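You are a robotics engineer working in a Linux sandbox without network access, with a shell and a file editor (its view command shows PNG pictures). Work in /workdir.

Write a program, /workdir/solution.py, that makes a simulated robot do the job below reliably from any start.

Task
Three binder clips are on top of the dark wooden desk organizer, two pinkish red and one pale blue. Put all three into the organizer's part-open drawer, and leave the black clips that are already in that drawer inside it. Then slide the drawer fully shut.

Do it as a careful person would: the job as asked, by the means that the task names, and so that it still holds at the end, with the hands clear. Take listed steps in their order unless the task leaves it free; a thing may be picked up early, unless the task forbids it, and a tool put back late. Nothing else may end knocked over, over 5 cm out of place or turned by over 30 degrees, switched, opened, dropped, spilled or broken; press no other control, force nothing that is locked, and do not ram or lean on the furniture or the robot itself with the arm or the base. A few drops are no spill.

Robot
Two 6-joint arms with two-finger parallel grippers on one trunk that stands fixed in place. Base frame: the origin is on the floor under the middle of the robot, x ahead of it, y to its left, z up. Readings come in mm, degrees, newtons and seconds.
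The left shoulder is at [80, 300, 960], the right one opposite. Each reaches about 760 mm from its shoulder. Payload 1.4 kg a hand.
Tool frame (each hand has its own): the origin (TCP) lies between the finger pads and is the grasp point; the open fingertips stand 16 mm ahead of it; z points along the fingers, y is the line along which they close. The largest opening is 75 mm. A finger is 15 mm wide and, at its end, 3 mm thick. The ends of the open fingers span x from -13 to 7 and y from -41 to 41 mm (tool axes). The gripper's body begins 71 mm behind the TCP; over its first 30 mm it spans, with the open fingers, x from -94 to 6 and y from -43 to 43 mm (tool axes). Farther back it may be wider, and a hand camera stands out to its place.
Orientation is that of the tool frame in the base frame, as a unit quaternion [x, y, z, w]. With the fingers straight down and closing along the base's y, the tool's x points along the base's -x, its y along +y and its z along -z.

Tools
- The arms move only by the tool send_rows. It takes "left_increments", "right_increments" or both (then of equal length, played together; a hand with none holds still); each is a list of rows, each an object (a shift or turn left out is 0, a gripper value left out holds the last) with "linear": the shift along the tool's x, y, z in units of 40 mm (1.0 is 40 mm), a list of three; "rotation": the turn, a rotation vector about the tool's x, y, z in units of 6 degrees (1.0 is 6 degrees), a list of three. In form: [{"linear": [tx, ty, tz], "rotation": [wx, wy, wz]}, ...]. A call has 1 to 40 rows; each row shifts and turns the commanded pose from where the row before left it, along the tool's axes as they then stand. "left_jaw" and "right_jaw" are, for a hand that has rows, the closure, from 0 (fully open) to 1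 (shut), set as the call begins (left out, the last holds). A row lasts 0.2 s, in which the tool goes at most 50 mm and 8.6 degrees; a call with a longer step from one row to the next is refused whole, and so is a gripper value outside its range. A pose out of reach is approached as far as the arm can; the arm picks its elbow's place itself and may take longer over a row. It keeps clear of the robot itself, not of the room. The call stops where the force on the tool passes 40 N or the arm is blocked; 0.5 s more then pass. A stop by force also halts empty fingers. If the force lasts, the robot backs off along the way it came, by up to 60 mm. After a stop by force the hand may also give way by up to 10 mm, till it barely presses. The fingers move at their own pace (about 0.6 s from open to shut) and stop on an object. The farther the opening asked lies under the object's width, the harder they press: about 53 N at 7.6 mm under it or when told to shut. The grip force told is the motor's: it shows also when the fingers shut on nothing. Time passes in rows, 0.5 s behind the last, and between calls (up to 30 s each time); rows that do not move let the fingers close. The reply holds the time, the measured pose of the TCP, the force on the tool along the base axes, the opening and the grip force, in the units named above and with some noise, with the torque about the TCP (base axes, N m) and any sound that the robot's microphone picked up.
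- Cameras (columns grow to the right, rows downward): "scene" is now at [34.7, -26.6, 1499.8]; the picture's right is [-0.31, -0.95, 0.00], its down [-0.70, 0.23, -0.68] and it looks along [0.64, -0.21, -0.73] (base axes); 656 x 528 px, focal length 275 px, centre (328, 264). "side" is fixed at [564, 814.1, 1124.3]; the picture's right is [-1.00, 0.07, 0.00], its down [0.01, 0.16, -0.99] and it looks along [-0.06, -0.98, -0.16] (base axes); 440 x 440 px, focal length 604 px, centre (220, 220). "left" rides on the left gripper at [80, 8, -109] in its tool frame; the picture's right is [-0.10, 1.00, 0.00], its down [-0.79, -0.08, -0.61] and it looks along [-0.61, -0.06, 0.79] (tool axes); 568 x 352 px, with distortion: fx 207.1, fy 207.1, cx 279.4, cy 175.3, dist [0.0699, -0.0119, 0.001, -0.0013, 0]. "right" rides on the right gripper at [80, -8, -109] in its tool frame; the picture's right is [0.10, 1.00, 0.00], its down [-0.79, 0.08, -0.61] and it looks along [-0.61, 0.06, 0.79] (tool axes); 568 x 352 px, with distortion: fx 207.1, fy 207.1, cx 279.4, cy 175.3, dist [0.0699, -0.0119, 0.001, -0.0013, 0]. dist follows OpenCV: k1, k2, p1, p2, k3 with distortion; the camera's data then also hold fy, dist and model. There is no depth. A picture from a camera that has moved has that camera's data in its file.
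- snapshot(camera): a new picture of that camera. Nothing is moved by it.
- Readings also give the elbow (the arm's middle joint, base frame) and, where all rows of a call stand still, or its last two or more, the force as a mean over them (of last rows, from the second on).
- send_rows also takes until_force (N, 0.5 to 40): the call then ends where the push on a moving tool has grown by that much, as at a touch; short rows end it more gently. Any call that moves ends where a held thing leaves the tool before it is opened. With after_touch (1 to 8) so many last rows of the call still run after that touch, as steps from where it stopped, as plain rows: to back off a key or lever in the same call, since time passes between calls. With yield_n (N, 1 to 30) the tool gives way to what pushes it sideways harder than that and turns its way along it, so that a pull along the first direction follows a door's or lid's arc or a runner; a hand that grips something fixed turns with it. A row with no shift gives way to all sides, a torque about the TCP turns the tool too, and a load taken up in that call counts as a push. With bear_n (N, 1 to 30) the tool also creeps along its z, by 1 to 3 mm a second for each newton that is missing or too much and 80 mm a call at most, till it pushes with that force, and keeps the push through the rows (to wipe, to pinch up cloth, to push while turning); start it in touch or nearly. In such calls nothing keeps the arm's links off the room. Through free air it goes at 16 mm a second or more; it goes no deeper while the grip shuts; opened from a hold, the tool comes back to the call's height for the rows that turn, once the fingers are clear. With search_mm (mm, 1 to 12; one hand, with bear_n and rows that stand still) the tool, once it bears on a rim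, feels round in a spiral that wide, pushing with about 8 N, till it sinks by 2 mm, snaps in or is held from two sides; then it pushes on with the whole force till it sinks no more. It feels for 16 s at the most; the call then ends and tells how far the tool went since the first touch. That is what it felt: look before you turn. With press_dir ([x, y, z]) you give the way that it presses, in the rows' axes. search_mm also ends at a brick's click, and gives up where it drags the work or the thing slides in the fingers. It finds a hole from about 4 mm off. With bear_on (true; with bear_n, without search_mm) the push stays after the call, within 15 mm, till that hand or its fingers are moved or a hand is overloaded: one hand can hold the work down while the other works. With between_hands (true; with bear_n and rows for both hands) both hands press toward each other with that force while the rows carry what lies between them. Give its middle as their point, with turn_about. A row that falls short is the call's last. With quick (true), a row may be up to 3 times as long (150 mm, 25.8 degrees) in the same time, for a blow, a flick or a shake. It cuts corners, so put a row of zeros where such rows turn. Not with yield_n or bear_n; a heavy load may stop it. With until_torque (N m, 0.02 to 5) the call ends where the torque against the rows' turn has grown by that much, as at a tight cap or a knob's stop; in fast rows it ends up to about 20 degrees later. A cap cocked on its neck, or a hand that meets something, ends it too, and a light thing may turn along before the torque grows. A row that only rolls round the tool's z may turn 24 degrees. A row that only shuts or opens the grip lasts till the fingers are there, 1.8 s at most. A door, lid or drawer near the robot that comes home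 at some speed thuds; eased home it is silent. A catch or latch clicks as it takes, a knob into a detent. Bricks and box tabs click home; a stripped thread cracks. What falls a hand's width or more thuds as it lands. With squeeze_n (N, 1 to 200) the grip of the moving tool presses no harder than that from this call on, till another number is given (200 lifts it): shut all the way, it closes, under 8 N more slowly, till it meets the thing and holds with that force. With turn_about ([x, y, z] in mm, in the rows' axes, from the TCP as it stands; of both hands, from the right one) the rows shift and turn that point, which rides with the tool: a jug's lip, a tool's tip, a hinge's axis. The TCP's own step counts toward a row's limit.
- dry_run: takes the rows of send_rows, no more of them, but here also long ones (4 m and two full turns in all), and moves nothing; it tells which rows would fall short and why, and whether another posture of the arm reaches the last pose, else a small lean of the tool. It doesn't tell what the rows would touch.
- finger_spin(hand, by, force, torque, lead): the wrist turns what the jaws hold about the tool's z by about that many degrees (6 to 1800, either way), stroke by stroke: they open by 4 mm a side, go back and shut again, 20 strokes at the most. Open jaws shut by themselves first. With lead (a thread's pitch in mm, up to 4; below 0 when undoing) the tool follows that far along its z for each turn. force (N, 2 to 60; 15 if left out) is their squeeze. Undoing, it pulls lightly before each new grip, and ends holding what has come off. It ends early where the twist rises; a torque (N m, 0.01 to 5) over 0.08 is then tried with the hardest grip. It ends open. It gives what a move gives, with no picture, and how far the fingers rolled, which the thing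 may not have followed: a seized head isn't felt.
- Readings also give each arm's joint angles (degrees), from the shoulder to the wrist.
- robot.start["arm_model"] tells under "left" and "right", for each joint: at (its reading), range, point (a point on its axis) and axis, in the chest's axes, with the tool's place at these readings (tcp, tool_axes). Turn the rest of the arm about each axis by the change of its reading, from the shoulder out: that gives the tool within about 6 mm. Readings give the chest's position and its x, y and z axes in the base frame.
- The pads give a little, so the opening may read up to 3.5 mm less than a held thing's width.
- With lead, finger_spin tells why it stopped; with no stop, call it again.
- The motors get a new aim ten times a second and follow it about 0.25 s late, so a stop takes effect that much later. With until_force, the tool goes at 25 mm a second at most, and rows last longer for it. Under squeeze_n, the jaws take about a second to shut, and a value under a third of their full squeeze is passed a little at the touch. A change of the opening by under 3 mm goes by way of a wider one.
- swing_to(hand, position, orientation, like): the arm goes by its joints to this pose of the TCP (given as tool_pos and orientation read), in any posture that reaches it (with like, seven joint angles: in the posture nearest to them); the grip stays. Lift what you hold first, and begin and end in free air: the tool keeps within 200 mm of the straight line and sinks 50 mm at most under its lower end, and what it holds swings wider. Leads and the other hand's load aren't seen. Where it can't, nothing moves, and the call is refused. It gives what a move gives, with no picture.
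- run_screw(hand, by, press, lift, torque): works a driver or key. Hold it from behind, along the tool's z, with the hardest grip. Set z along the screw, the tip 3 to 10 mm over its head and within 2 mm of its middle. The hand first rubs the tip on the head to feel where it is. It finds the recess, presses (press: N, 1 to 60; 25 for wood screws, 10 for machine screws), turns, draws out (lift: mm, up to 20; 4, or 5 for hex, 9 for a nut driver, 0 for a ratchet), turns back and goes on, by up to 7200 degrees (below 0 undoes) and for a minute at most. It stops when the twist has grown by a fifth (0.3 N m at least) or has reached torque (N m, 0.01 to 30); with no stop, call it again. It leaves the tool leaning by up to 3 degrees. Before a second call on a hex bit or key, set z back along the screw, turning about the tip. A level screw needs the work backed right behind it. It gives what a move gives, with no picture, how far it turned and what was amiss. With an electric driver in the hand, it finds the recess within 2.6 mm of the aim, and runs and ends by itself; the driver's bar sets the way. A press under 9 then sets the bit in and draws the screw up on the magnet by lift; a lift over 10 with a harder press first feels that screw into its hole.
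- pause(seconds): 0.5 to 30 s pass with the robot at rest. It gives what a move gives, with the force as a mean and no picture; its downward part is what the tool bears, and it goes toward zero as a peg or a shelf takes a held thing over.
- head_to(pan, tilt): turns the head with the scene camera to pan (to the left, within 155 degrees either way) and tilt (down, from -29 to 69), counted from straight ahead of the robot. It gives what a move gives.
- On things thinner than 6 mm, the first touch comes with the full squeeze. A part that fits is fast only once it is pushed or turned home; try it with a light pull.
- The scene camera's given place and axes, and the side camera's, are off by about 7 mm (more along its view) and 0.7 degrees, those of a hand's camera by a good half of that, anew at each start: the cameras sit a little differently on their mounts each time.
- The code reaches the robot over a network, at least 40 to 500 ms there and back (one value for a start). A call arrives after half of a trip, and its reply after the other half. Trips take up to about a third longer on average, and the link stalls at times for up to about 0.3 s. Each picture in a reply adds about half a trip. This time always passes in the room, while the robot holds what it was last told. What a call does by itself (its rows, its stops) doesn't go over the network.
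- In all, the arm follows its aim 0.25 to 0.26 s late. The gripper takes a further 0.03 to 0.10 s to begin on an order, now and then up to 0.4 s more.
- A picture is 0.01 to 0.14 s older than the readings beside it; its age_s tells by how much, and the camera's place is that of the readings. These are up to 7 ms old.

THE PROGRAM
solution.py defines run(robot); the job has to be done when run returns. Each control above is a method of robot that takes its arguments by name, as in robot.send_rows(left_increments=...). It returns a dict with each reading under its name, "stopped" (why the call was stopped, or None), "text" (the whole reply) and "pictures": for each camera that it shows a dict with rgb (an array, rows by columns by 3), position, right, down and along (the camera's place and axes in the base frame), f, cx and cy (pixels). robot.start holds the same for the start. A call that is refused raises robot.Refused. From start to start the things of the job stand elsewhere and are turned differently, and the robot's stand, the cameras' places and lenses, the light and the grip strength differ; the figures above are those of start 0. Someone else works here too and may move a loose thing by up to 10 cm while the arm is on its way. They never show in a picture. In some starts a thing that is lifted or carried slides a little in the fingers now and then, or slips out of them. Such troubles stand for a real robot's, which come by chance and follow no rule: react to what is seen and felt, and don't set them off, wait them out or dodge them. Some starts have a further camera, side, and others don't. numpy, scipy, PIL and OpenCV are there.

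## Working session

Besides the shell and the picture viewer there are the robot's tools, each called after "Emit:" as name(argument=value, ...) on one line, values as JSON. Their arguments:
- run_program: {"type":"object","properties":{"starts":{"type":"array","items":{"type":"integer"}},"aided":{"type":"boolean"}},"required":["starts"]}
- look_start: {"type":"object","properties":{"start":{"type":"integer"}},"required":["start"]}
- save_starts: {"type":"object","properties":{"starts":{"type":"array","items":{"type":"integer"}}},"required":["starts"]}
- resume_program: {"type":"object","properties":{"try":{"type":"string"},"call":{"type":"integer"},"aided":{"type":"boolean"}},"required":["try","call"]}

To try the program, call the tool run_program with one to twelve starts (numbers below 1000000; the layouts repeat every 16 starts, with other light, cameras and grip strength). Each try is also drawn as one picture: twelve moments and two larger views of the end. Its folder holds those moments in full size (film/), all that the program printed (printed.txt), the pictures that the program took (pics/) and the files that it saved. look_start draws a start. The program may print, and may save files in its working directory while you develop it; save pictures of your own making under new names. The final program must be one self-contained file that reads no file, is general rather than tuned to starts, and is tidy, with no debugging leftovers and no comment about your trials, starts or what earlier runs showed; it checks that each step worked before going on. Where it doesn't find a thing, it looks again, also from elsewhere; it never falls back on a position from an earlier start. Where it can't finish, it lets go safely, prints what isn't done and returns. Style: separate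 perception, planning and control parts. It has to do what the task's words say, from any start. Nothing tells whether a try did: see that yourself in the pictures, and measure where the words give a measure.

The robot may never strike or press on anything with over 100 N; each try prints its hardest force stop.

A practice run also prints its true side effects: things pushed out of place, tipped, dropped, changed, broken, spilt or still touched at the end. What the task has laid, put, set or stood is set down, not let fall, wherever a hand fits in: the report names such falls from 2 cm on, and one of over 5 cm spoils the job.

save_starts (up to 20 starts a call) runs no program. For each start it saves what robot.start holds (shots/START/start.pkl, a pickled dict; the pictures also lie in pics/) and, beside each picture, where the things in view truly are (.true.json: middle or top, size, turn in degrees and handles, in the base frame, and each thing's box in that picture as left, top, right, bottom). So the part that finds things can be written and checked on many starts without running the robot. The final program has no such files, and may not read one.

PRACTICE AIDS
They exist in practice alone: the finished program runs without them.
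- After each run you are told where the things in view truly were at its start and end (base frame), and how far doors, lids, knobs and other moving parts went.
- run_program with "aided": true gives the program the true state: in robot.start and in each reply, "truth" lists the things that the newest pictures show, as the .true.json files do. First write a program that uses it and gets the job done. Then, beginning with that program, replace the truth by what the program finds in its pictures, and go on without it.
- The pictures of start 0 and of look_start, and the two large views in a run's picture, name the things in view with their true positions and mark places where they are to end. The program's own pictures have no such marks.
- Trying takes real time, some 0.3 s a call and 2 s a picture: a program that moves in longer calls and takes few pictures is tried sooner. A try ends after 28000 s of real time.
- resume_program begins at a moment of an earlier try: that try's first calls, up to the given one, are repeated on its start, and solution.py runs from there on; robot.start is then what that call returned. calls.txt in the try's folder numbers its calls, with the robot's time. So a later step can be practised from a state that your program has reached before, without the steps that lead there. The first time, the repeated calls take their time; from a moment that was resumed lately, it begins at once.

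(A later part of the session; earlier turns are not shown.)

```bash
cd /workdir && ls -la . src dev && wc -l src/*.py && cat src/a_geometry.py src/b_models.py
```

```text
.:
total 124
drwxr-xr-x  9 agent agent  4096 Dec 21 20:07 .
drwxr-xr-x 22 root  root   4096 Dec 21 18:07 ..
drwxr-xr-x  2 agent agent  4096 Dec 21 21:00 dev
-rw-r--r--  1 agent agent   114 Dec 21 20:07 mk.sh
drwxr-xr-x  2 agent agent  4096 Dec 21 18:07 pics
drwxr-xr-x 24 agent agent  4096 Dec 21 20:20 runs
drwxr-xr-x 18 agent agent  4096 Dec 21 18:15 shots
-rw-r--r--  1 agent agent 83754 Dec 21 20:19 solution.py
drwxr-xr-x  2 agent agent  4096 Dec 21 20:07 src
drwxr-xr-x  3 agent agent  4096 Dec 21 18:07 start0
drwxr-xr-x  2 agent agent  4096 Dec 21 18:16 v

dev:
total 96
drwxr-xr-x 2 agent agent 4096 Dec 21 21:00 .
drwxr-xr-x 9 agent agent 4096 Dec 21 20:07 ..
-rw-r--r-- 1 agent agent 3357 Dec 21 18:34 anchor.py
-rw-r--r-- 1 agent agent 1789 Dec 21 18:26 base.py
-rw-r--r-- 1 agent agent 1553 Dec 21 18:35 calfit.py
-rw-r--r-- 1 agent agent 1296 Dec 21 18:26 e1.py
-rw-r--r-- 1 agent agent 1317 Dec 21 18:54 e2.py
-rw-r--r-- 1 agent agent  729 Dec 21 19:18 e3.py
-rw-r--r-- 1 agent agent 2316 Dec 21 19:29 e4.py
-rw-r--r-- 1 agent agent  476 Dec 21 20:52 errs.py
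-rw-r--r-- 1 agent agent  811 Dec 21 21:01 held.py
-rw-r--r-- 1 agent agent 2604 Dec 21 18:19 kin.py
-rw-r--r-- 1 agent agent  821 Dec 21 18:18 kin0.py
-rw-r--r-- 1 agent agent  961 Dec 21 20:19 lag.py
-rw-r--r-- 1 agent agent 3421 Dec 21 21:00 lib.py
-rw-r--r-- 1 agent agent 5579 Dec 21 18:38 m0.py
-rw-r--r-- 1 agent agent  795 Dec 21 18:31 mont.py
-rw-r--r-- 1 agent agent 2518 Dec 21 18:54 ph.py
-rw-r--r-- 1 agent agent 1532 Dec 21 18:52 replay.py
-rw-r--r-- 1 agent agent 5422 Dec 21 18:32 sfm.py
-rw-r--r-- 1 agent agent  378 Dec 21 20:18 show.py
-rw-r--r-- 1 agent agent 3552 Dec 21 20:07 spy.py

src:
total 100
drwxr-xr-x 2 agent agent  4096 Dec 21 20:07 .
drwxr-xr-x 9 agent agent  4096 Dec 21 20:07 ..
-rw-r--r-- 1 agent agent  7415 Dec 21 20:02 a_geometry.py
-rw-r--r-- 1 agent agent  6335 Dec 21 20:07 b_models.py
-rw-r--r-- 1 agent agent  3532 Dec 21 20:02 b_zlinkage.py
-rw-r--r-- 1 agent agent 11890 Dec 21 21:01 c_vision.py
-rw-r--r-- 1 agent agent  5857 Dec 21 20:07 d_sight.py
-rw-r--r-- 1 agent agent 15757 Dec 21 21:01 e_things.py
-rw-r--r-- 1 agent agent 16829 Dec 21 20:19 f_planning.py
-rw-r--r-- 1 agent agent  6580 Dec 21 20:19 g_control.py
-rw-r--r-- 1 agent agent  7432 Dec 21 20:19 h_job.py
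  179 src/a_geometry.py
  136 src/b_models.py
   65 src/b_zlinkage.py
  245 src/c_vision.py
  116 src/d_sight.py
  294 src/e_things.py
  322 src/f_planning.py
  143 src/g_control.py
  180 src/h_job.py
 1680 total
"""Put the three coloured binder clips into the desk organizer's drawer and shut it.

Lengths are in mm and angles in degrees. Unless a name says otherwise, places are given in the
organizer's frame: origin in the middle of its top, x toward its back, y to the left, z up.
"""
import itertools
from dataclasses import dataclass, replace

import cv2
import numpy as np
from scipy.ndimage import map_coordinates
from scipy.optimize import minimize
from scipy.spatial import ConvexHull
from scipy.spatial.transform import Rotation


# ======================================================================================
# Geometry
# ======================================================================================

UP = np.array([0.0, 0.0, 1.0])


class Trouble(Exception):
    """A step did not work."""


def unit(v):
    return v / np.maximum(np.linalg.norm(v, axis=-1, keepdims=True), 1e-9)


def wrap(angle, period=360.0):
    return (angle + period / 2) % period - period / 2


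def turn(vector):
    """The rotation matrix of a rotation vector."""
    return Rotation.from_rotvec(np.array(vector, float), degrees=True).as_matrix()


def turn_vector(matrix):
    return Rotation.from_matrix(matrix).as_rotvec(degrees=True)


def grid(*axes):
    return np.stack(np.meshgrid(*axes, indexing="ij"), -1).reshape(-1, len(axes)).astype(float)


def steps(low, high, step):
    return np.arange(low, high + step / 2, step, dtype=float)


class Pose:
    """A rigid placement, or a row of them: p is the origin, the columns of R are the axes."""

    def __init__(self, p=(0, 0, 0), R=np.eye(3)):
        self.p, self.R = np.array(p, float), np.array(R, float)

    @classmethod
    def row(cls, poses):
        """One row of all the poses and rows of poses."""
        return cls(np.concatenate([pose.p.reshape(-1, 3) for pose in poses]),
                   np.concatenate([pose.R.reshape(-1, 3, 3) for pose in poses]))

    def __getitem__(self, which):
        return Pose(self.p[which], self.R[which])

    def __len__(self):
        return len(self.p)

    def __call__(self, points):
        """The points carried by the pose, or by each pose of the row."""
        origin = self.p if self.p.ndim == 1 else self.p[:, None]
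        return np.asarray(points, float) @ np.swapaxes(self.R, -1, -2) + origin

    def __matmul__(self, other):
        return Pose(self.p + (self.R @ other.p[..., None])[..., 0], self.R @ other.R)

    def inverse(self):
        return Pose(R=np.swapaxes(self.R, -1, -2)) @ Pose(-self.p)

    def shifted(self, shift):
        return Pose(self.p + shift, self.R)

    def nudged(self, twist):
        """Shifted by twist[:3] and turned about its own origin by twist[3:]."""
        return Pose(self.p + twist[..., :3], turn(twist[..., 3:]) @ self.R)

    def twist_to(self, other):
        return np.concatenate([other.p - self.p, turn_vector(other.R @ np.swapaxes(self.R, -1, -2))], -1)

    def way_to(self, other):
        """The length of the move to the other pose, with 5 mm counted for a degree."""
        twist = self.twist_to(other)
        return np.maximum(np.linalg.norm(twist[..., :3], axis=-1), 5 * np.linalg.norm(twist[..., 3:], axis=-1))

    def path_to(self, other, stride):
        """A straight row of poses up to the other one, at most the stride apart."""
        count = int(self.way_to(other) / stride) + 1
        return self.nudged(np.arange(1, count + 1)[:, None] / count * self.twist_to(other))


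def tool_axes(heading, tilt):
    """The tool pointing down, with its fingers tilted toward the heading."""
    angles = np.stack(np.broadcast_arrays(heading, -np.asarray(tilt, float)), -1)
    return Rotation.from_euler("ZY", angles, degrees=True).as_matrix() * [-1, 1, -1]


class Solid:
    """A convex body of one material, whose edges may be rounded."""

    def __init__(self, corners, material, radius=0.0, part="body"):
        self.corners, self.material = np.array(corners, float), material
        self.radius, self.part = radius, part
        hull = ConvexHull(self.corners)
        self.planes = np.unique(hull.equations.round(6) + 0.0, axis=0)
        on = np.abs(self.corners @ self.planes[:, :3].T + self.planes[:, 3]) < 1e-2
        self.edges = np.array([(*np.flatnonzero(on[:, a] & on[:, b]), a, b)
                               for a, b in itertools.combinations(range(len(self.planes)), 2)
                               if (on[:, a] & on[:, b]).sum() == 2])

    @classmethod
    def box(cls, x, y, z, material, radius=0.0, part="body"):
        sides = [(min(side) + radius, max(side) - radius) for side in (x, y, z)]
        return cls(grid(*sides), material, radius, part)

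    def placed(self, pose):
        other = object.__new__(Solid)
        other.__dict__.update(self.__dict__)
        normals = self.planes[:, :3] @ pose.R.T
        other.corners = pose(self.corners)
        other.planes = np.c_[normals, self.planes[:, 3] - normals @ pose.p]
        return other

    def gap(self, points):
        """About how far the points lie outside of it; below 0 inside."""
        beyond = points @ self.planes[:, :3].T + self.planes[:, 3]
        deepest = beyond.max(-1)
        return np.where(deepest > 0, np.linalg.norm(np.maximum(beyond, 0), axis=-1), deepest) - self.radius

    def edge_points(self, spacing):
        ends = self.corners[self.edges[:, :2]]
        return np.vstack([np.linspace(a, b, int(np.linalg.norm(b - a) / spacing) + 2) for a, b in ends])

    def hit(self, eye, rays):
        """How far each ray from the eye goes till it meets the body (inf if it never does)."""
        height = eye @ self.planes[:, :3].T + self.planes[:, 3] - 0.7 * self.radius
        slope = rays @ self.planes[:, :3].T
        reach = -height / np.where(np.abs(slope) < 1e-9, 1e-9, slope)
        enter = np.where(slope < -1e-9, reach, -np.inf).max(1)
        leave = np.where(slope >= -1e-9, reach, np.inf).min(1)
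        return np.where((enter < leave) & (enter > 0), enter, np.inf)

    def outline(self, eye, spacing):
        """Points on the silhouette seen from the eye, with the outward direction at each.

        The spacing is an angle in radians."""
        facing = self.planes[:, :3] @ eye + self.planes[:, 3] > 0
        points, outward = [np.zeros((0, 3))], [np.zeros((0, 3))]
        for i, j, a, b in self.edges[facing[self.edges[:, 2]] != facing[self.edges[:, 3]]]:
            start, along = self.corners[i], self.corners[j] - self.corners[i]
            fine = start + np.linspace(0, 1, 41)[:, None] * along
            arc = np.r_[0, np.cumsum(np.linalg.norm(np.diff(unit(fine - eye), axis=0), axis=1))]
            count = int(round(arc[-1] / spacing))
            if count:
                share = np.interp((np.arange(count) + 0.5) / count * arc[-1], arc, np.linspace(0, 1, 41))
                normal = unit(np.cross(along, start - eye))
                normal *= np.sign(normal @ (start - self.corners.mean(0)))
                points.append(start + share[:, None] * along + self.radius * normal)
                outward.append(np.tile(normal, (count, 1)))
        return np.vstack(points), np.vstack(outward)


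def first_hit(solids, eye, rays):
    """For each ray the index of the solid that it meets first (-1 for none) and the distance."""
    reach = np.array([solid.hit(eye, rays) for solid in solids])
    return np.where(np.isfinite(reach.min(0)), reach.argmin(0), -1), reach.min(0)


# ======================================================================================
# Models: the shapes of the organizer, the clips and the hand
# ======================================================================================

COLOURS = {"dark": (55, 33, 28), "front": (105, 38, 18), "inner": (70, 36, 9), "desk": (170, 125, 70),
           "black": (22, 16, 10), "label": (220, 190, 140), "behind": (160, 110, 55), "grey": (75, 65, 58)}

TOP_X, TOP_Y = 95.0, 317.5
DESK_Z = -90.0
FRONT_X, FRONT_Z = -89.5, (-79.5, -13.0)
DRAWER_Y, DRAWER_HALF = -150.0, 128.5
DRAWER_X = (-69.0, 63.0)
FLOOR_Z, WALL_Z = -74.0, -29.0
DRAWER_TRAVEL = 110.0


def drawer_front(y, part):
    return [Solid.box((FRONT_X, FRONT_X + 13.5), (y - 141, y + 141), FRONT_Z, "front", 3.5, part),
            Solid.box((FRONT_X - 0.8, FRONT_X + 1), (y - 23, y + 23), (-39.5, -21.5), "black", 0, part),
            Solid.box((FRONT_X - 1.1, FRONT_X), (y - 17.2, y + 17.2), (-36, -26), "label", 0, part),
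            Solid.box((-102.3, FRONT_X + 3), (y - 5.3, y + 5.3), (-59.5, -42), "black", 2.5, part)]


def organizer_solids():
    """The organizer on its desk; the parts "drawer" are given as they lie when it is shut."""
    left, right = DRAWER_Y + DRAWER_HALF, DRAWER_Y - DRAWER_HALF
    length, low = (FRONT_X + 13, DRAWER_X[1] + 6), FLOOR_Z - 5
    return [Solid.box((-TOP_X, TOP_X), (-TOP_Y, TOP_Y), (-12.5, 0), "dark", 3.9),
            Solid.box((-91.5, 91.5), (TOP_Y - 12, TOP_Y), (-2, 6.3), "dark", 3.5),
            Solid.box((-91.5, 91.5), (-TOP_Y, 12 - TOP_Y), (-2, 6.3), "dark", 3.5),
            Solid.box((-85, 85), (-6, 305), (DESK_Z, -9), "dark"),
            Solid.box((-85, 85), (-305, -294), (DESK_Z, -9), "dark"),
            Solid.box((-85, 85), (-305, 0), (DESK_Z, -81), "dark"),
            Solid.box((75, 85), (-305, 0), (DESK_Z, -9), "inner"),
            *drawer_front(-DRAWER_Y, "body"),
            *drawer_front(DRAWER_Y, "drawer"),
            Solid.box(length, (left, left + 6), (low, WALL_Z), "inner", 0, "drawer"),
            Solid.box(length, (right - 6, right), (low, WALL_Z), "inner", 0, "drawer"),
            Solid.box((length[0], DRAWER_X[0]), (right, left), (low, WALL_Z), "inner", 0, "drawer"),
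            Solid.box(length, (right, left), (low, FLOOR_Z), "inner", 0, "drawer"),
            Solid.box((-165, 400), (-330, 900), (DESK_Z - 30, DESK_Z), "desk")]


ORGANIZER = organizer_solids()
# What stands behind the organizer and at its right end is left alone.
OUT_OF_BOUNDS = [Solid.box((130, 400), (-700, 700), (DESK_Z, 450), "behind"),
                 Solid.box((-165, 130), (-700, -TOP_Y - 8), (DESK_Z, 50), "behind")]


@dataclass(eq=False)
class Kind:
    """A kind of loose thing. Its frame has the origin under its middle when it stands upright."""
    colour: str
    count: int
    size: tuple
    corners: np.ndarray
    wires: np.ndarray
    rests: list

    def box(self):
        length, width, height = self.size
        return Solid.box((-length / 2, length / 2), (-width / 2, width / 2), (0, height), "grey", 2.0, "loose")

    def hull_points(self):
        return Solid(np.vstack([self.corners, self.wires.reshape(-1, 3)]), "grey").edge_points(8)


def clip_kind(colour, count, length):
    """A binder clip: a prism with two wire handles, which rests upright, on a side or on an end."""
    corners = [(x, y, z) for x in (-length / 2, length / 2) for y, z in ((-10.75, 0), (10.75, 0), (0, 18.8))]
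    handle = np.array([(-0.25 * length, 2.5, 16), (-6, 9.5, 35.5), (6, 9.5, 35.5), (0.25 * length, 2.5, 16)])
    wires = [handle[k:k + 2] * [1, side, 1] for side in (-1, 1) for k in range(3)]
    rests = [Pose(), Pose((0, 7, 10.75), turn((92, 0, 0))), Pose((-7, 0, length / 2), turn((0, 90, 0)))]
    return Kind(colour, count, (length, 21.5, 36), np.array(corners), np.array(wires), rests)


RED, BLUE, BLACK = clip_kind("red", 2, 41), clip_kind("blue", 1, 32), clip_kind("black", 6, 32)
CASE = Kind("grey", 1, (165, 62, 40),
            np.vstack([grid((-82.5 + a, 82.5 - a), (-31 + b, 31 - b), (c, 40 - c))
                       for a, b, c in ((0, 13, 10), (13, 0, 10), (4, 4, 10), (13, 13, 0))]),
            np.zeros((0, 2, 3)), [Pose()])
COLOURED = (RED, BLUE)


@dataclass(eq=False)
class Thing:
    """A loose thing where it is believed to be, give or take the doubt."""
    kind: Kind
    pose: Pose
    doubt: float = 5.0

    @property
    def middle(self):
        return self.pose((0, 0, 0.3 * self.kind.size[2]))

    @property
    def level(self):
        return self.pose(np.vstack([self.kind.corners, self.kind.wires.reshape(-1, 3)]))[:, 2].min()

    def solid(self):
        return self.kind.box().placed(self.pose)


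OPEN_GAP = 75.0
# Sections through a finger in the tool's frame: z, far x, near x, thickness.
FINGER = np.array([(16, -7.0, 5.2, 2.7), (-14, -29, 7.5, 5.9), (-35, -46, 8, 13.2), (-45, -64, 8, 17),
                   (-53, -90, 8, 21), (-68, -90, 8, 25)])
PAD_GIVE = 0.6


def finger_solids(gap, stretches):
    """Both fingers from their tips on, so many stretches between sections."""
    return [Solid([(x, side * (gap / 2 + PAD_GIVE + y), z) for z, far, near, thickness in FINGER[k:k + 2]
                   for x in (far, near) for y in (0, thickness)], "grey", part="hand")
            for side in (-1, 1) for k in range(stretches)]


def hand_solids(gap):
    """The hand in the tool's frame, without its camera."""
    return finger_solids(gap, len(FINGER) - 1) + [
        Solid.box((-94, 8), (-43, 43), (-86, -60), "grey", part="hand"),
        Solid.box((-94, -15), (-29, 29), (-190, -86), "grey", part="hand")]


def hand_points(gap, camera):
    """Points all over the hand and its camera, whose pose is given, in the tool's frame."""
    fine = finger_solids(gap, 2)
    coarse = hand_solids(gap) + [Solid.box((-135, 0), (-40, 40), (-200, -120), "grey"),
                                 Solid.box((0, 85), (-20, 20), (-150, -122), "grey")]
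    points = np.vstack([solid.edge_points(6) for solid in fine] + [solid.edge_points(24) for solid in coarse]
                       + [camera(Solid.box((-15, 15), (-15, 15), (-28, 2), "grey").edge_points(11))])
    return points[np.unique(np.rint(points / 3), axis=0, return_index=True)[1]]


def finger_tips(gap):
    return grid(FINGER[0, 1:3], (-gap / 2 - 2, gap / 2 + 2), FINGER[:1, 0])
```

```bash
cd /workdir && cat src/c_vision.py src/d_sight.py
```

```text
# ======================================================================================
# Perception: fitting the models' outlines to pictures
# ======================================================================================

TINT_AXES = np.array([[0.33, 0.33, 0.33], [1.0, -1.0, 0.0], [0.4, 0.4, -0.8]], np.float32)


class View:
    """A picture with its lens; stated is the camera's place as the robot reads it (base frame)."""

    def __init__(self, picture):
        self.rgb = np.asarray(picture["rgb"], np.float32)
        self.size = np.array(self.rgb.shape[1::-1])
        self.focal = np.array([picture["f"], picture.get("fy", picture["f"])], float)
        self.centre = np.array([picture["cx"], picture["cy"]], float) - 0.5
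        self.dist = np.array(picture.get("dist", np.zeros(5)), float)
        u, _, v = np.linalg.svd(np.array([picture[axis] for axis in ("right", "down", "along")]).T)
        self.stated = Pose(picture["position"], u @ v)
        self.tint = self.blurred(0.7)
        self.free = np.ones(self.rgb.shape[:2], np.uint8)
        self.pose = None

    def blurred(self, sigma):
        return cv2.GaussianBlur(self.rgb, (0, 0), sigma) @ TINT_AXES.T

    def likeness(self, colour):
        return likeness(cv2.GaussianBlur(self.rgb, (0, 0), 0.7), colour) * self.free

    def project(self, points):
        """Pixels of points given in the camera's frame."""
        flat = np.clip(points[..., :2] / np.maximum(points[..., 2:], 1.0), -1.8, 1.8)
        x, y = flat[..., 0], flat[..., 1]
        r2 = x * x + y * y
        k1, k2, p1, p2 = self.dist[:4]
        grow = 1 + k1 * r2 + k2 * r2 * r2
        return np.stack([x * grow + 2 * p1 * x * y + p2 * (r2 + 2 * x * x),
                         y * grow + 2 * p2 * x * y + p1 * (r2 + 2 * y * y)], -1) * self.focal + self.centre

    def rays(self, pixels):
        """Directions through the pixels, in the organizer's frame."""
        flat = cv2.undistortPoints(((pixels - self.centre) / self.focal).reshape(-1, 1, 2).astype(float),
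                                   np.eye(3), self.dist).reshape(-1, 2)
        return unit(np.c_[flat, np.ones(len(flat))]) @ self.pose.R.T

    def pixels(self, points):
        """Pixels of points given in the organizer's frame."""
        return self.project(self.pose.inverse()(points))

    def shows(self, pixels, border=2):
        """Which pixels lie in the picture and aren't covered."""
        inside = ((pixels >= border) & (pixels <= self.size - 1 - border)).all(-1)
        return inside & (self.nearest(self.free, pixels) > 0)

    def nearest(self, image, pixels):
        at = np.clip(np.rint(pixels).astype(int), 0, self.size - 1)
        return image[at[..., 1], at[..., 0]]

    def sample(self, image, pixels):
        where = [pixels[..., 1], pixels[..., 0]]
        return np.stack([map_coordinates(image[..., c], where, order=1, mode="nearest") for c in range(3)], -1)

    def silhouette(self, solids):
        """The mask of solids given in the camera's frame."""
        mask = np.zeros(self.rgb.shape[:2], np.uint8)
        for solid in solids:
            ends = solid.corners[solid.edges[:, :2]]
            points = np.linspace(ends[:, 0], ends[:, 1], 7).reshape(-1, 3)
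            points = points[points[:, 2] > 5]
            if len(points) > 2:
                cv2.fillConvexPoly(mask, cv2.convexHull(np.rint(self.project(points) * 8).astype(np.int32)), 1, shift=3)
        return mask

    def cover(self, solids, margin):
        """Takes what the solids (camera's frame) hide out of use."""
        grown = cv2.dilate(self.silhouette(solids), np.ones((2 * margin + 1,) * 2, np.uint8))
        self.free &= 1 - grown


@dataclass
class Marks:
    """Points on a model's visible outline, with the change of tint that is to be seen there (0 for any)."""
    parts: np.ndarray
    points: np.ndarray
    pixels: np.ndarray
    normals: np.ndarray
    contrast: np.ndarray

    def __getitem__(self, keep):
        return Marks(*(values[keep] for values in vars(self).values()))

    def __len__(self):
        return len(self.parts)

    def carried(self, poses):
        """The points in the camera's frame when the parts stand at the poses."""
        points = np.zeros_like(self.points)
        for part, pose in poses.items():
            points[self.parts == part] = pose(self.points[self.parts == part])
        return points


def outline_marks(view, solids, poses, spacing=4.5, only=None):
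    """The marks of the solids whose parts stand at the poses (camera's frame)."""
    eye = np.zeros(3)
    placed = [solid.placed(poses[solid.part]) for solid in solids]
    pieces = [(k, *solid.outline(eye, spacing / view.focal[0])) for k, solid in enumerate(placed)
              if solid.material != "desk" and (only is None or solid.part in only)]
    owner = np.concatenate([np.full(len(points), k) for k, points, _ in pieces])
    points, outward = (np.vstack([piece[k] for piece in pieces]) for k in (1, 2))
    distance = np.linalg.norm(points, axis=1)
    aside = outward * (distance[:, None] * 1.6 / view.focal[0] + 0.5)
    inner, _ = first_hit(placed, eye, unit(points - aside))
    outer, _ = first_hit(placed, eye, unit(points + aside))
    _, beyond = first_hit(placed, eye, unit(points + 0.4 * aside))
    colours = np.array([COLOURS[solid.material] for solid in placed] + [COLOURS["behind"]], float)
    contrast = (colours[outer] - colours[owner]) @ TINT_AXES.T
    pixels = view.project(points)
    along = unit(view.project(points + 0.1 * unit(np.cross(outward, points))) - pixels)
    normals = along[:, ::-1] * [1, -1]
    normals *= np.sign(((view.project(points + 0.1 * outward) - pixels) * normals).sum(1))[:, None]
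    parts = np.array([solid.part for solid in solids])[owner]
    for part, pose in poses.items():
        points[parts == part] = pose.inverse()(points[parts == part])
    against_clutter = (outer < 0) & (parts == "body") & (points[:, 1] < -30)
    keep = (inner == owner) & (beyond > 0.97 * distance - 3) & contrast.any(1) & ~against_clutter
    contrast[parts == "loose"] = 0
    return Marks(parts, points, pixels, normals, unit(contrast))[keep & (distance > 25)]


def edge_strengths(view, marks, offsets):
    """The change of tint across each mark at each offset (a quarter pixel apart) along its normal."""
    wide = np.r_[offsets[0] - np.arange(4, 0, -1) / 4, offsets, offsets[-1] + np.arange(1, 5) / 4]
    sideways = np.array([-1.5, 0, 1.5])[:, None] * (marks.normals[:, ::-1] * [1, -1])[:, None, None]
    spots = marks.pixels[:, None, None] + wide[:, None, None] * marks.normals[:, None, None] + sideways
    profile = view.sample(view.tint, spots).mean(2)
    return profile[:, 8:] - profile[:, :-8]


def edge_offsets(view, marks, reach):
    """How far along its normal the picture has each mark's edge, and whether it has one."""
    offsets = steps(-reach, reach, 0.25)
    change = edge_strengths(view, marks, offsets)
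    strength, size = np.einsum("nsc,nc->ns", change, marks.contrast), np.linalg.norm(change, axis=2)
    strength = np.where(marks.contrast.any(1)[:, None], strength * (strength > 0.45 * size), size)
    peaks = np.zeros_like(strength)
    middle = strength[:, 1:-1]
    peaks[:, 1:-1] = middle * (middle >= strength[:, :-2]) * (middle > strength[:, 2:])
    best = (np.sqrt(peaks) * (1 - 0.5 * (offsets / reach) ** 2)).argmax(1)
    return offsets[best], peaks[np.arange(len(best)), best] > 5


@dataclass
class Fit:
    x: np.ndarray
    cov: np.ndarray
    marks: Marks
    matched: np.ndarray

    def support(self, part=None):
        """The share of the marks (of one part) that lie on an edge."""
        hits = self.matched if part is None else self.matched[self.marks.parts == part]
        return hits.sum() / max(len(hits), 12)


def fit_outline(view, solids, place, mean, cov, x=None, reaches=(6, 4, 2.5, 2), **marking):
    """Refines the numbers x for which place(x) gives the parts' poses in the camera's frame."""
    x = np.array(mean if x is None else x, float)
    prior = np.linalg.inv(cov)
    for reach in reaches:
        marks = outline_marks(view, solids, place(x), **marking)
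        marks = marks[view.shows(marks.pixels, 4)]
        if not len(marks):
            return Fit(x, cov, marks, np.zeros(0, bool))
        offsets, found = edge_offsets(view, marks, reach)
        slopes = np.array([((view.project(marks.carried(place(x + nudge))) - marks.pixels) * marks.normals).sum(1)
                           for nudge in 0.01 * np.eye(len(x))]).T / 0.01
        change = np.zeros(len(x))
        for scale in reach * np.array([1, 0.6, 0.4, 0.3, 0.3, 0.3]):
            weights = found / (1 + ((offsets - slopes @ change) / scale) ** 2) ** 2 / 1.2 ** 2
            information = slopes.T @ (slopes * weights[:, None]) + prior
            change = np.linalg.solve(information, slopes.T @ (weights * offsets) + prior @ (mean - x))
        x = x + change
    return Fit(x, np.linalg.inv(information), marks, found & (np.abs(offsets - slopes @ change) < 1.0))


def best_placements(view, marks, rotations, shifts, blur, count):
    """Indices of the placements of the marks (camera's frame) under which they best meet edges."""
    tint, scores, middles = view.blurred(blur), [], []
    for k in range(0, len(shifts), 2000):
        pixels = view.project(marks.points @ rotations[k:k + 2000].transpose(0, 2, 1) + shifts[k:k + 2000, None])
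        across = 1.5 * blur * marks.normals
        change = view.nearest(tint, pixels + across) - view.nearest(tint, pixels - across)
        strength = np.tanh((change * marks.contrast).sum(-1) / 25)
        scores.append((strength * view.shows(pixels)).sum(1))
        middles.append(pixels[:, ::max(1, len(marks) // 8)])
    scores, middles, best = np.concatenate(scores), np.concatenate(middles), []
    for _ in range(count):
        best.append(scores.argmax())
        scores[np.abs(middles - middles[best[-1]]).max((1, 2)) < 3 * blur] = -np.inf
    return best


def slid(opening):
    return Pose((-opening, 0, 0))


def organizer_parts(body, opening):
    return {"body": body, "drawer": body @ slid(opening)}


def find_opening(view, body):
    """How far the drawer stands open, roughly, when the organizer is at body in the camera's frame."""
    def score(opening):
        marks = outline_marks(view, ORGANIZER, organizer_parts(body, opening), only=["drawer"])
        marks = marks[view.shows(marks.pixels) & (marks.points[:, 0] < FRONT_X + 15)]
        return edge_offsets(view, marks, 2)[1].mean() if len(marks) > 15 else 0.0
    return max(steps(0, DRAWER_TRAVEL, 5), key=score)


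def find_organizer(view):
    """Searches a picture of the head camera; gives the organizer's pose (base frame), the drawer's
    opening and the fit's support."""
    camera = view.stated.inverse()

    def pose(x):
        return Pose(x[:3], turn(UP * x[3]))

    def place(x):
        return organizer_parts(camera @ pose(x).nudged(np.r_[0, 0, 0, x[5:], 0]), x[4])

    marks = outline_marks(view, ORGANIZER, place(np.array([700, 0, 850, 0, 50, 0, 0.0])), 3, only=["body"])
    guesses = grid(steps(480, 940, 9), steps(-400, 400, 14), (790, 840, 890), steps(-20, 20, 4))
    rotations = camera.R @ Rotation.from_euler("z", guesses[:, 3], degrees=True).as_matrix()
    spread = np.diag(np.array([40, 40, 40, 5, 15, 0.7, 0.7]) ** 2.0)
    fits = []
    for k in best_placements(view, marks[::3], rotations, camera(guesses[:, :3]), 1.8, 5):
        x = np.r_[guesses[k], 50, 0, 0]
        x = fit_outline(view, ORGANIZER, place, x, spread, reaches=(5, 4, 3, 2), spacing=2.5, only=["body"]).x
        x[4] = find_opening(view, place(x)["body"])
        fits.append(fit_outline(view, ORGANIZER, place, x, spread, reaches=(3, 2, 2), spacing=2.5))
    best = max(fits, key=Fit.support)
    view.pose = place(best.x)["body"].inverse()
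    return pose(best.x), best.x[4], best.support()


# ======================================================================================
# Perception: where a hand truly is
# ======================================================================================

def find_fingers(views, stated):
    """The tool's pose in its camera's frame, from pictures of the open fingers."""
    fingers = finger_solids(OPEN_GAP, 3)
    marks = outline_marks(views[0], fingers, {"hand": stated}, 2.5)
    marks = marks[marks.points[:, 2] > FINGER[2, 0]]
    shifts = grid(steps(-10, 10, 1), steps(-10, 10, 1), steps(-18, 18, 1.5))
    pixels = views[0].project(stated(marks.points) + shifts[:, None])
    score = 0
    for view in views:
        tint = view.blurred(1.0)
        change = view.nearest(tint, pixels + 1.5 * marks.normals) - view.nearest(tint, pixels - 1.5 * marks.normals)
        score = score + np.tanh(np.linalg.norm(change, axis=-1) / 30).mean(1)
    twist = np.r_[shifts[score.argmax()], 0, 0, 0]
    prior = np.diag(1 / np.array([4, 4, 6, 0.4, 0.4, 0.4]) ** 2)
    offsets = steps(-2, 2, 0.25)
    for _ in range(3):
        marks.pixels = views[0].project(stated.nudged(twist)(marks.points))
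        strength = sum(np.sqrt(np.linalg.norm(edge_strengths(view, marks, offsets), axis=2)) for view in views)
        misses = offsets[strength.argmax(1)]
        slopes = np.array([((views[0].project(stated.nudged(twist + nudge)(marks.points)) - marks.pixels)
                            * marks.normals).sum(1) for nudge in 0.01 * np.eye(6)]).T / 0.01
        weights = (np.abs(misses) < 2) / (1 + misses ** 2)
        twist += np.linalg.solve(slopes.T @ (slopes * weights[:, None]) + prior,
                                 slopes.T @ (weights * misses) - prior @ twist)
    return stated.nudged(twist)


class Calibration:
    """How an arm's true pose differs from its readings, as a Kalman filter over its pictures.

    The state holds offsets of the six joints, a twist of the arm's root, a twist of the tool,
    and a passing twist for play in the joints, which fades as the arm moves on."""

    SPREAD = np.array([1.0, 2, 2.5, 4, 4, 4, 14, 14, 16, 1, 1, 1, 6, 6, 6, 0.5, 0.5, 0.5,
                       1.5, 3, 2, 0.3, 0.25, 0.3])
    FADING = 70.0

    def __init__(self, linkage):
        self.linkage = linkage
        self.state = np.zeros(len(self.SPREAD))
        self.cov = np.diag(self.SPREAD ** 2)
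        self.anchor = None

    def kept(self, read):
        """The share of each number of the state that holds at the pose."""
        shares = np.ones((*read.p.shape[:-1], len(self.state)))
        if self.anchor is not None:
            way = self.anchor.twist_to(read) * [1, 1, 1, 3, 3, 3]
            shares[..., -6:] = np.exp(-np.linalg.norm(way, axis=-1, keepdims=True) / self.FADING)
        return shares

    def effects(self, read):
        """The twist of the tool for each number of the state."""
        _, _, points, axes = self.linkage.solve(read)
        own, place = np.swapaxes(read.R, -1, -2), read.p[..., None, :]
        rad, none, each = np.pi / 180, 0 * own, 0 * own + np.eye(3)
        return np.swapaxes(np.block([[rad * np.cross(axes, place - points), axes],
                                     [each, none], [rad * np.cross(each, place), each],
                                     [own, none], [none, own], [each, none], [none, each]]), -1, -2)

    def true(self, read):
        return read.nudged((self.effects(read) @ (self.kept(read) * self.state)[..., None])[..., 0])

    def reading(self, true, rounds=4):
        """What the arm reads when it truly is at the pose."""
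        read = true
        for _ in range(rounds):
            read = read.nudged(self.true(read).twist_to(true))
        return read

    def move_to(self, read):
        shares = self.kept(read) * np.r_[np.ones(len(self.state) - 6), np.full(6, 0.9)]
        self.state = shares * self.state
        self.cov = np.outer(shares, shares) * self.cov + np.diag((1 - shares ** 2) * self.SPREAD ** 2)
        self.anchor = read

    def doubt(self, read):
        """The standard deviation of the tool's place."""
        effects = self.effects(read)[:3]
        return float(np.sqrt(np.linalg.eigvalsh(effects @ self.cov @ effects.T)[-1]))


def locate(view, read, calibration, in_camera, opening, opening_doubt, search):
    """Fits the organizer to a hand camera's picture; gives the fit, whose numbers are the calibration's
    state and the drawer's opening, and the organizer's pose in the camera's frame.

    With search, it begins with a hunt over the camera's turn."""
    effects = calibration.effects(read)
    mean = np.r_[calibration.state, opening]
    cov = np.diag(np.r_[0 * calibration.state, opening_doubt ** 2])
    cov[:-1, :-1] = calibration.cov

    def place(x):
        return organizer_parts(in_camera @ read.nudged(effects @ x[:-1]).inverse(), x[-1])

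    if not search:
        fit = fit_outline(view, ORGANIZER, place, mean, cov)
        return fit, place(fit.x)["body"]
    poses = place(mean)
    marks = outline_marks(view, ORGANIZER, poses)
    marks = replace(marks, points=marks.carried(poses))
    marks = marks[(np.abs(marks.pixels - view.centre) < view.size / 2 + 30).all(1)]
    guesses = grid(steps(-11, 11, 1), steps(-11, 11, 1), steps(-10.5, 10.5, 1.5))
    rotations = Rotation.from_rotvec(guesses, degrees=True).as_matrix()
    gain = cov[:, :-1] @ effects.T @ np.linalg.inv(effects @ calibration.cov @ effects.T)
    fits = []
    for k in best_placements(view, marks, rotations, 0 * guesses, 2.0, 5):
        tool = (Pose(R=rotations[k]) @ poses["body"]).inverse() @ in_camera
        x = mean + gain @ (read.twist_to(tool) - effects @ calibration.state)
        fits.append(fit_outline(view, ORGANIZER, place, mean, cov, x, reaches=(9, 7, 6, 4, 3, 2, 2)))
    fit = max(fits, key=Fit.support)
    return fit, place(fit.x)["body"]
```

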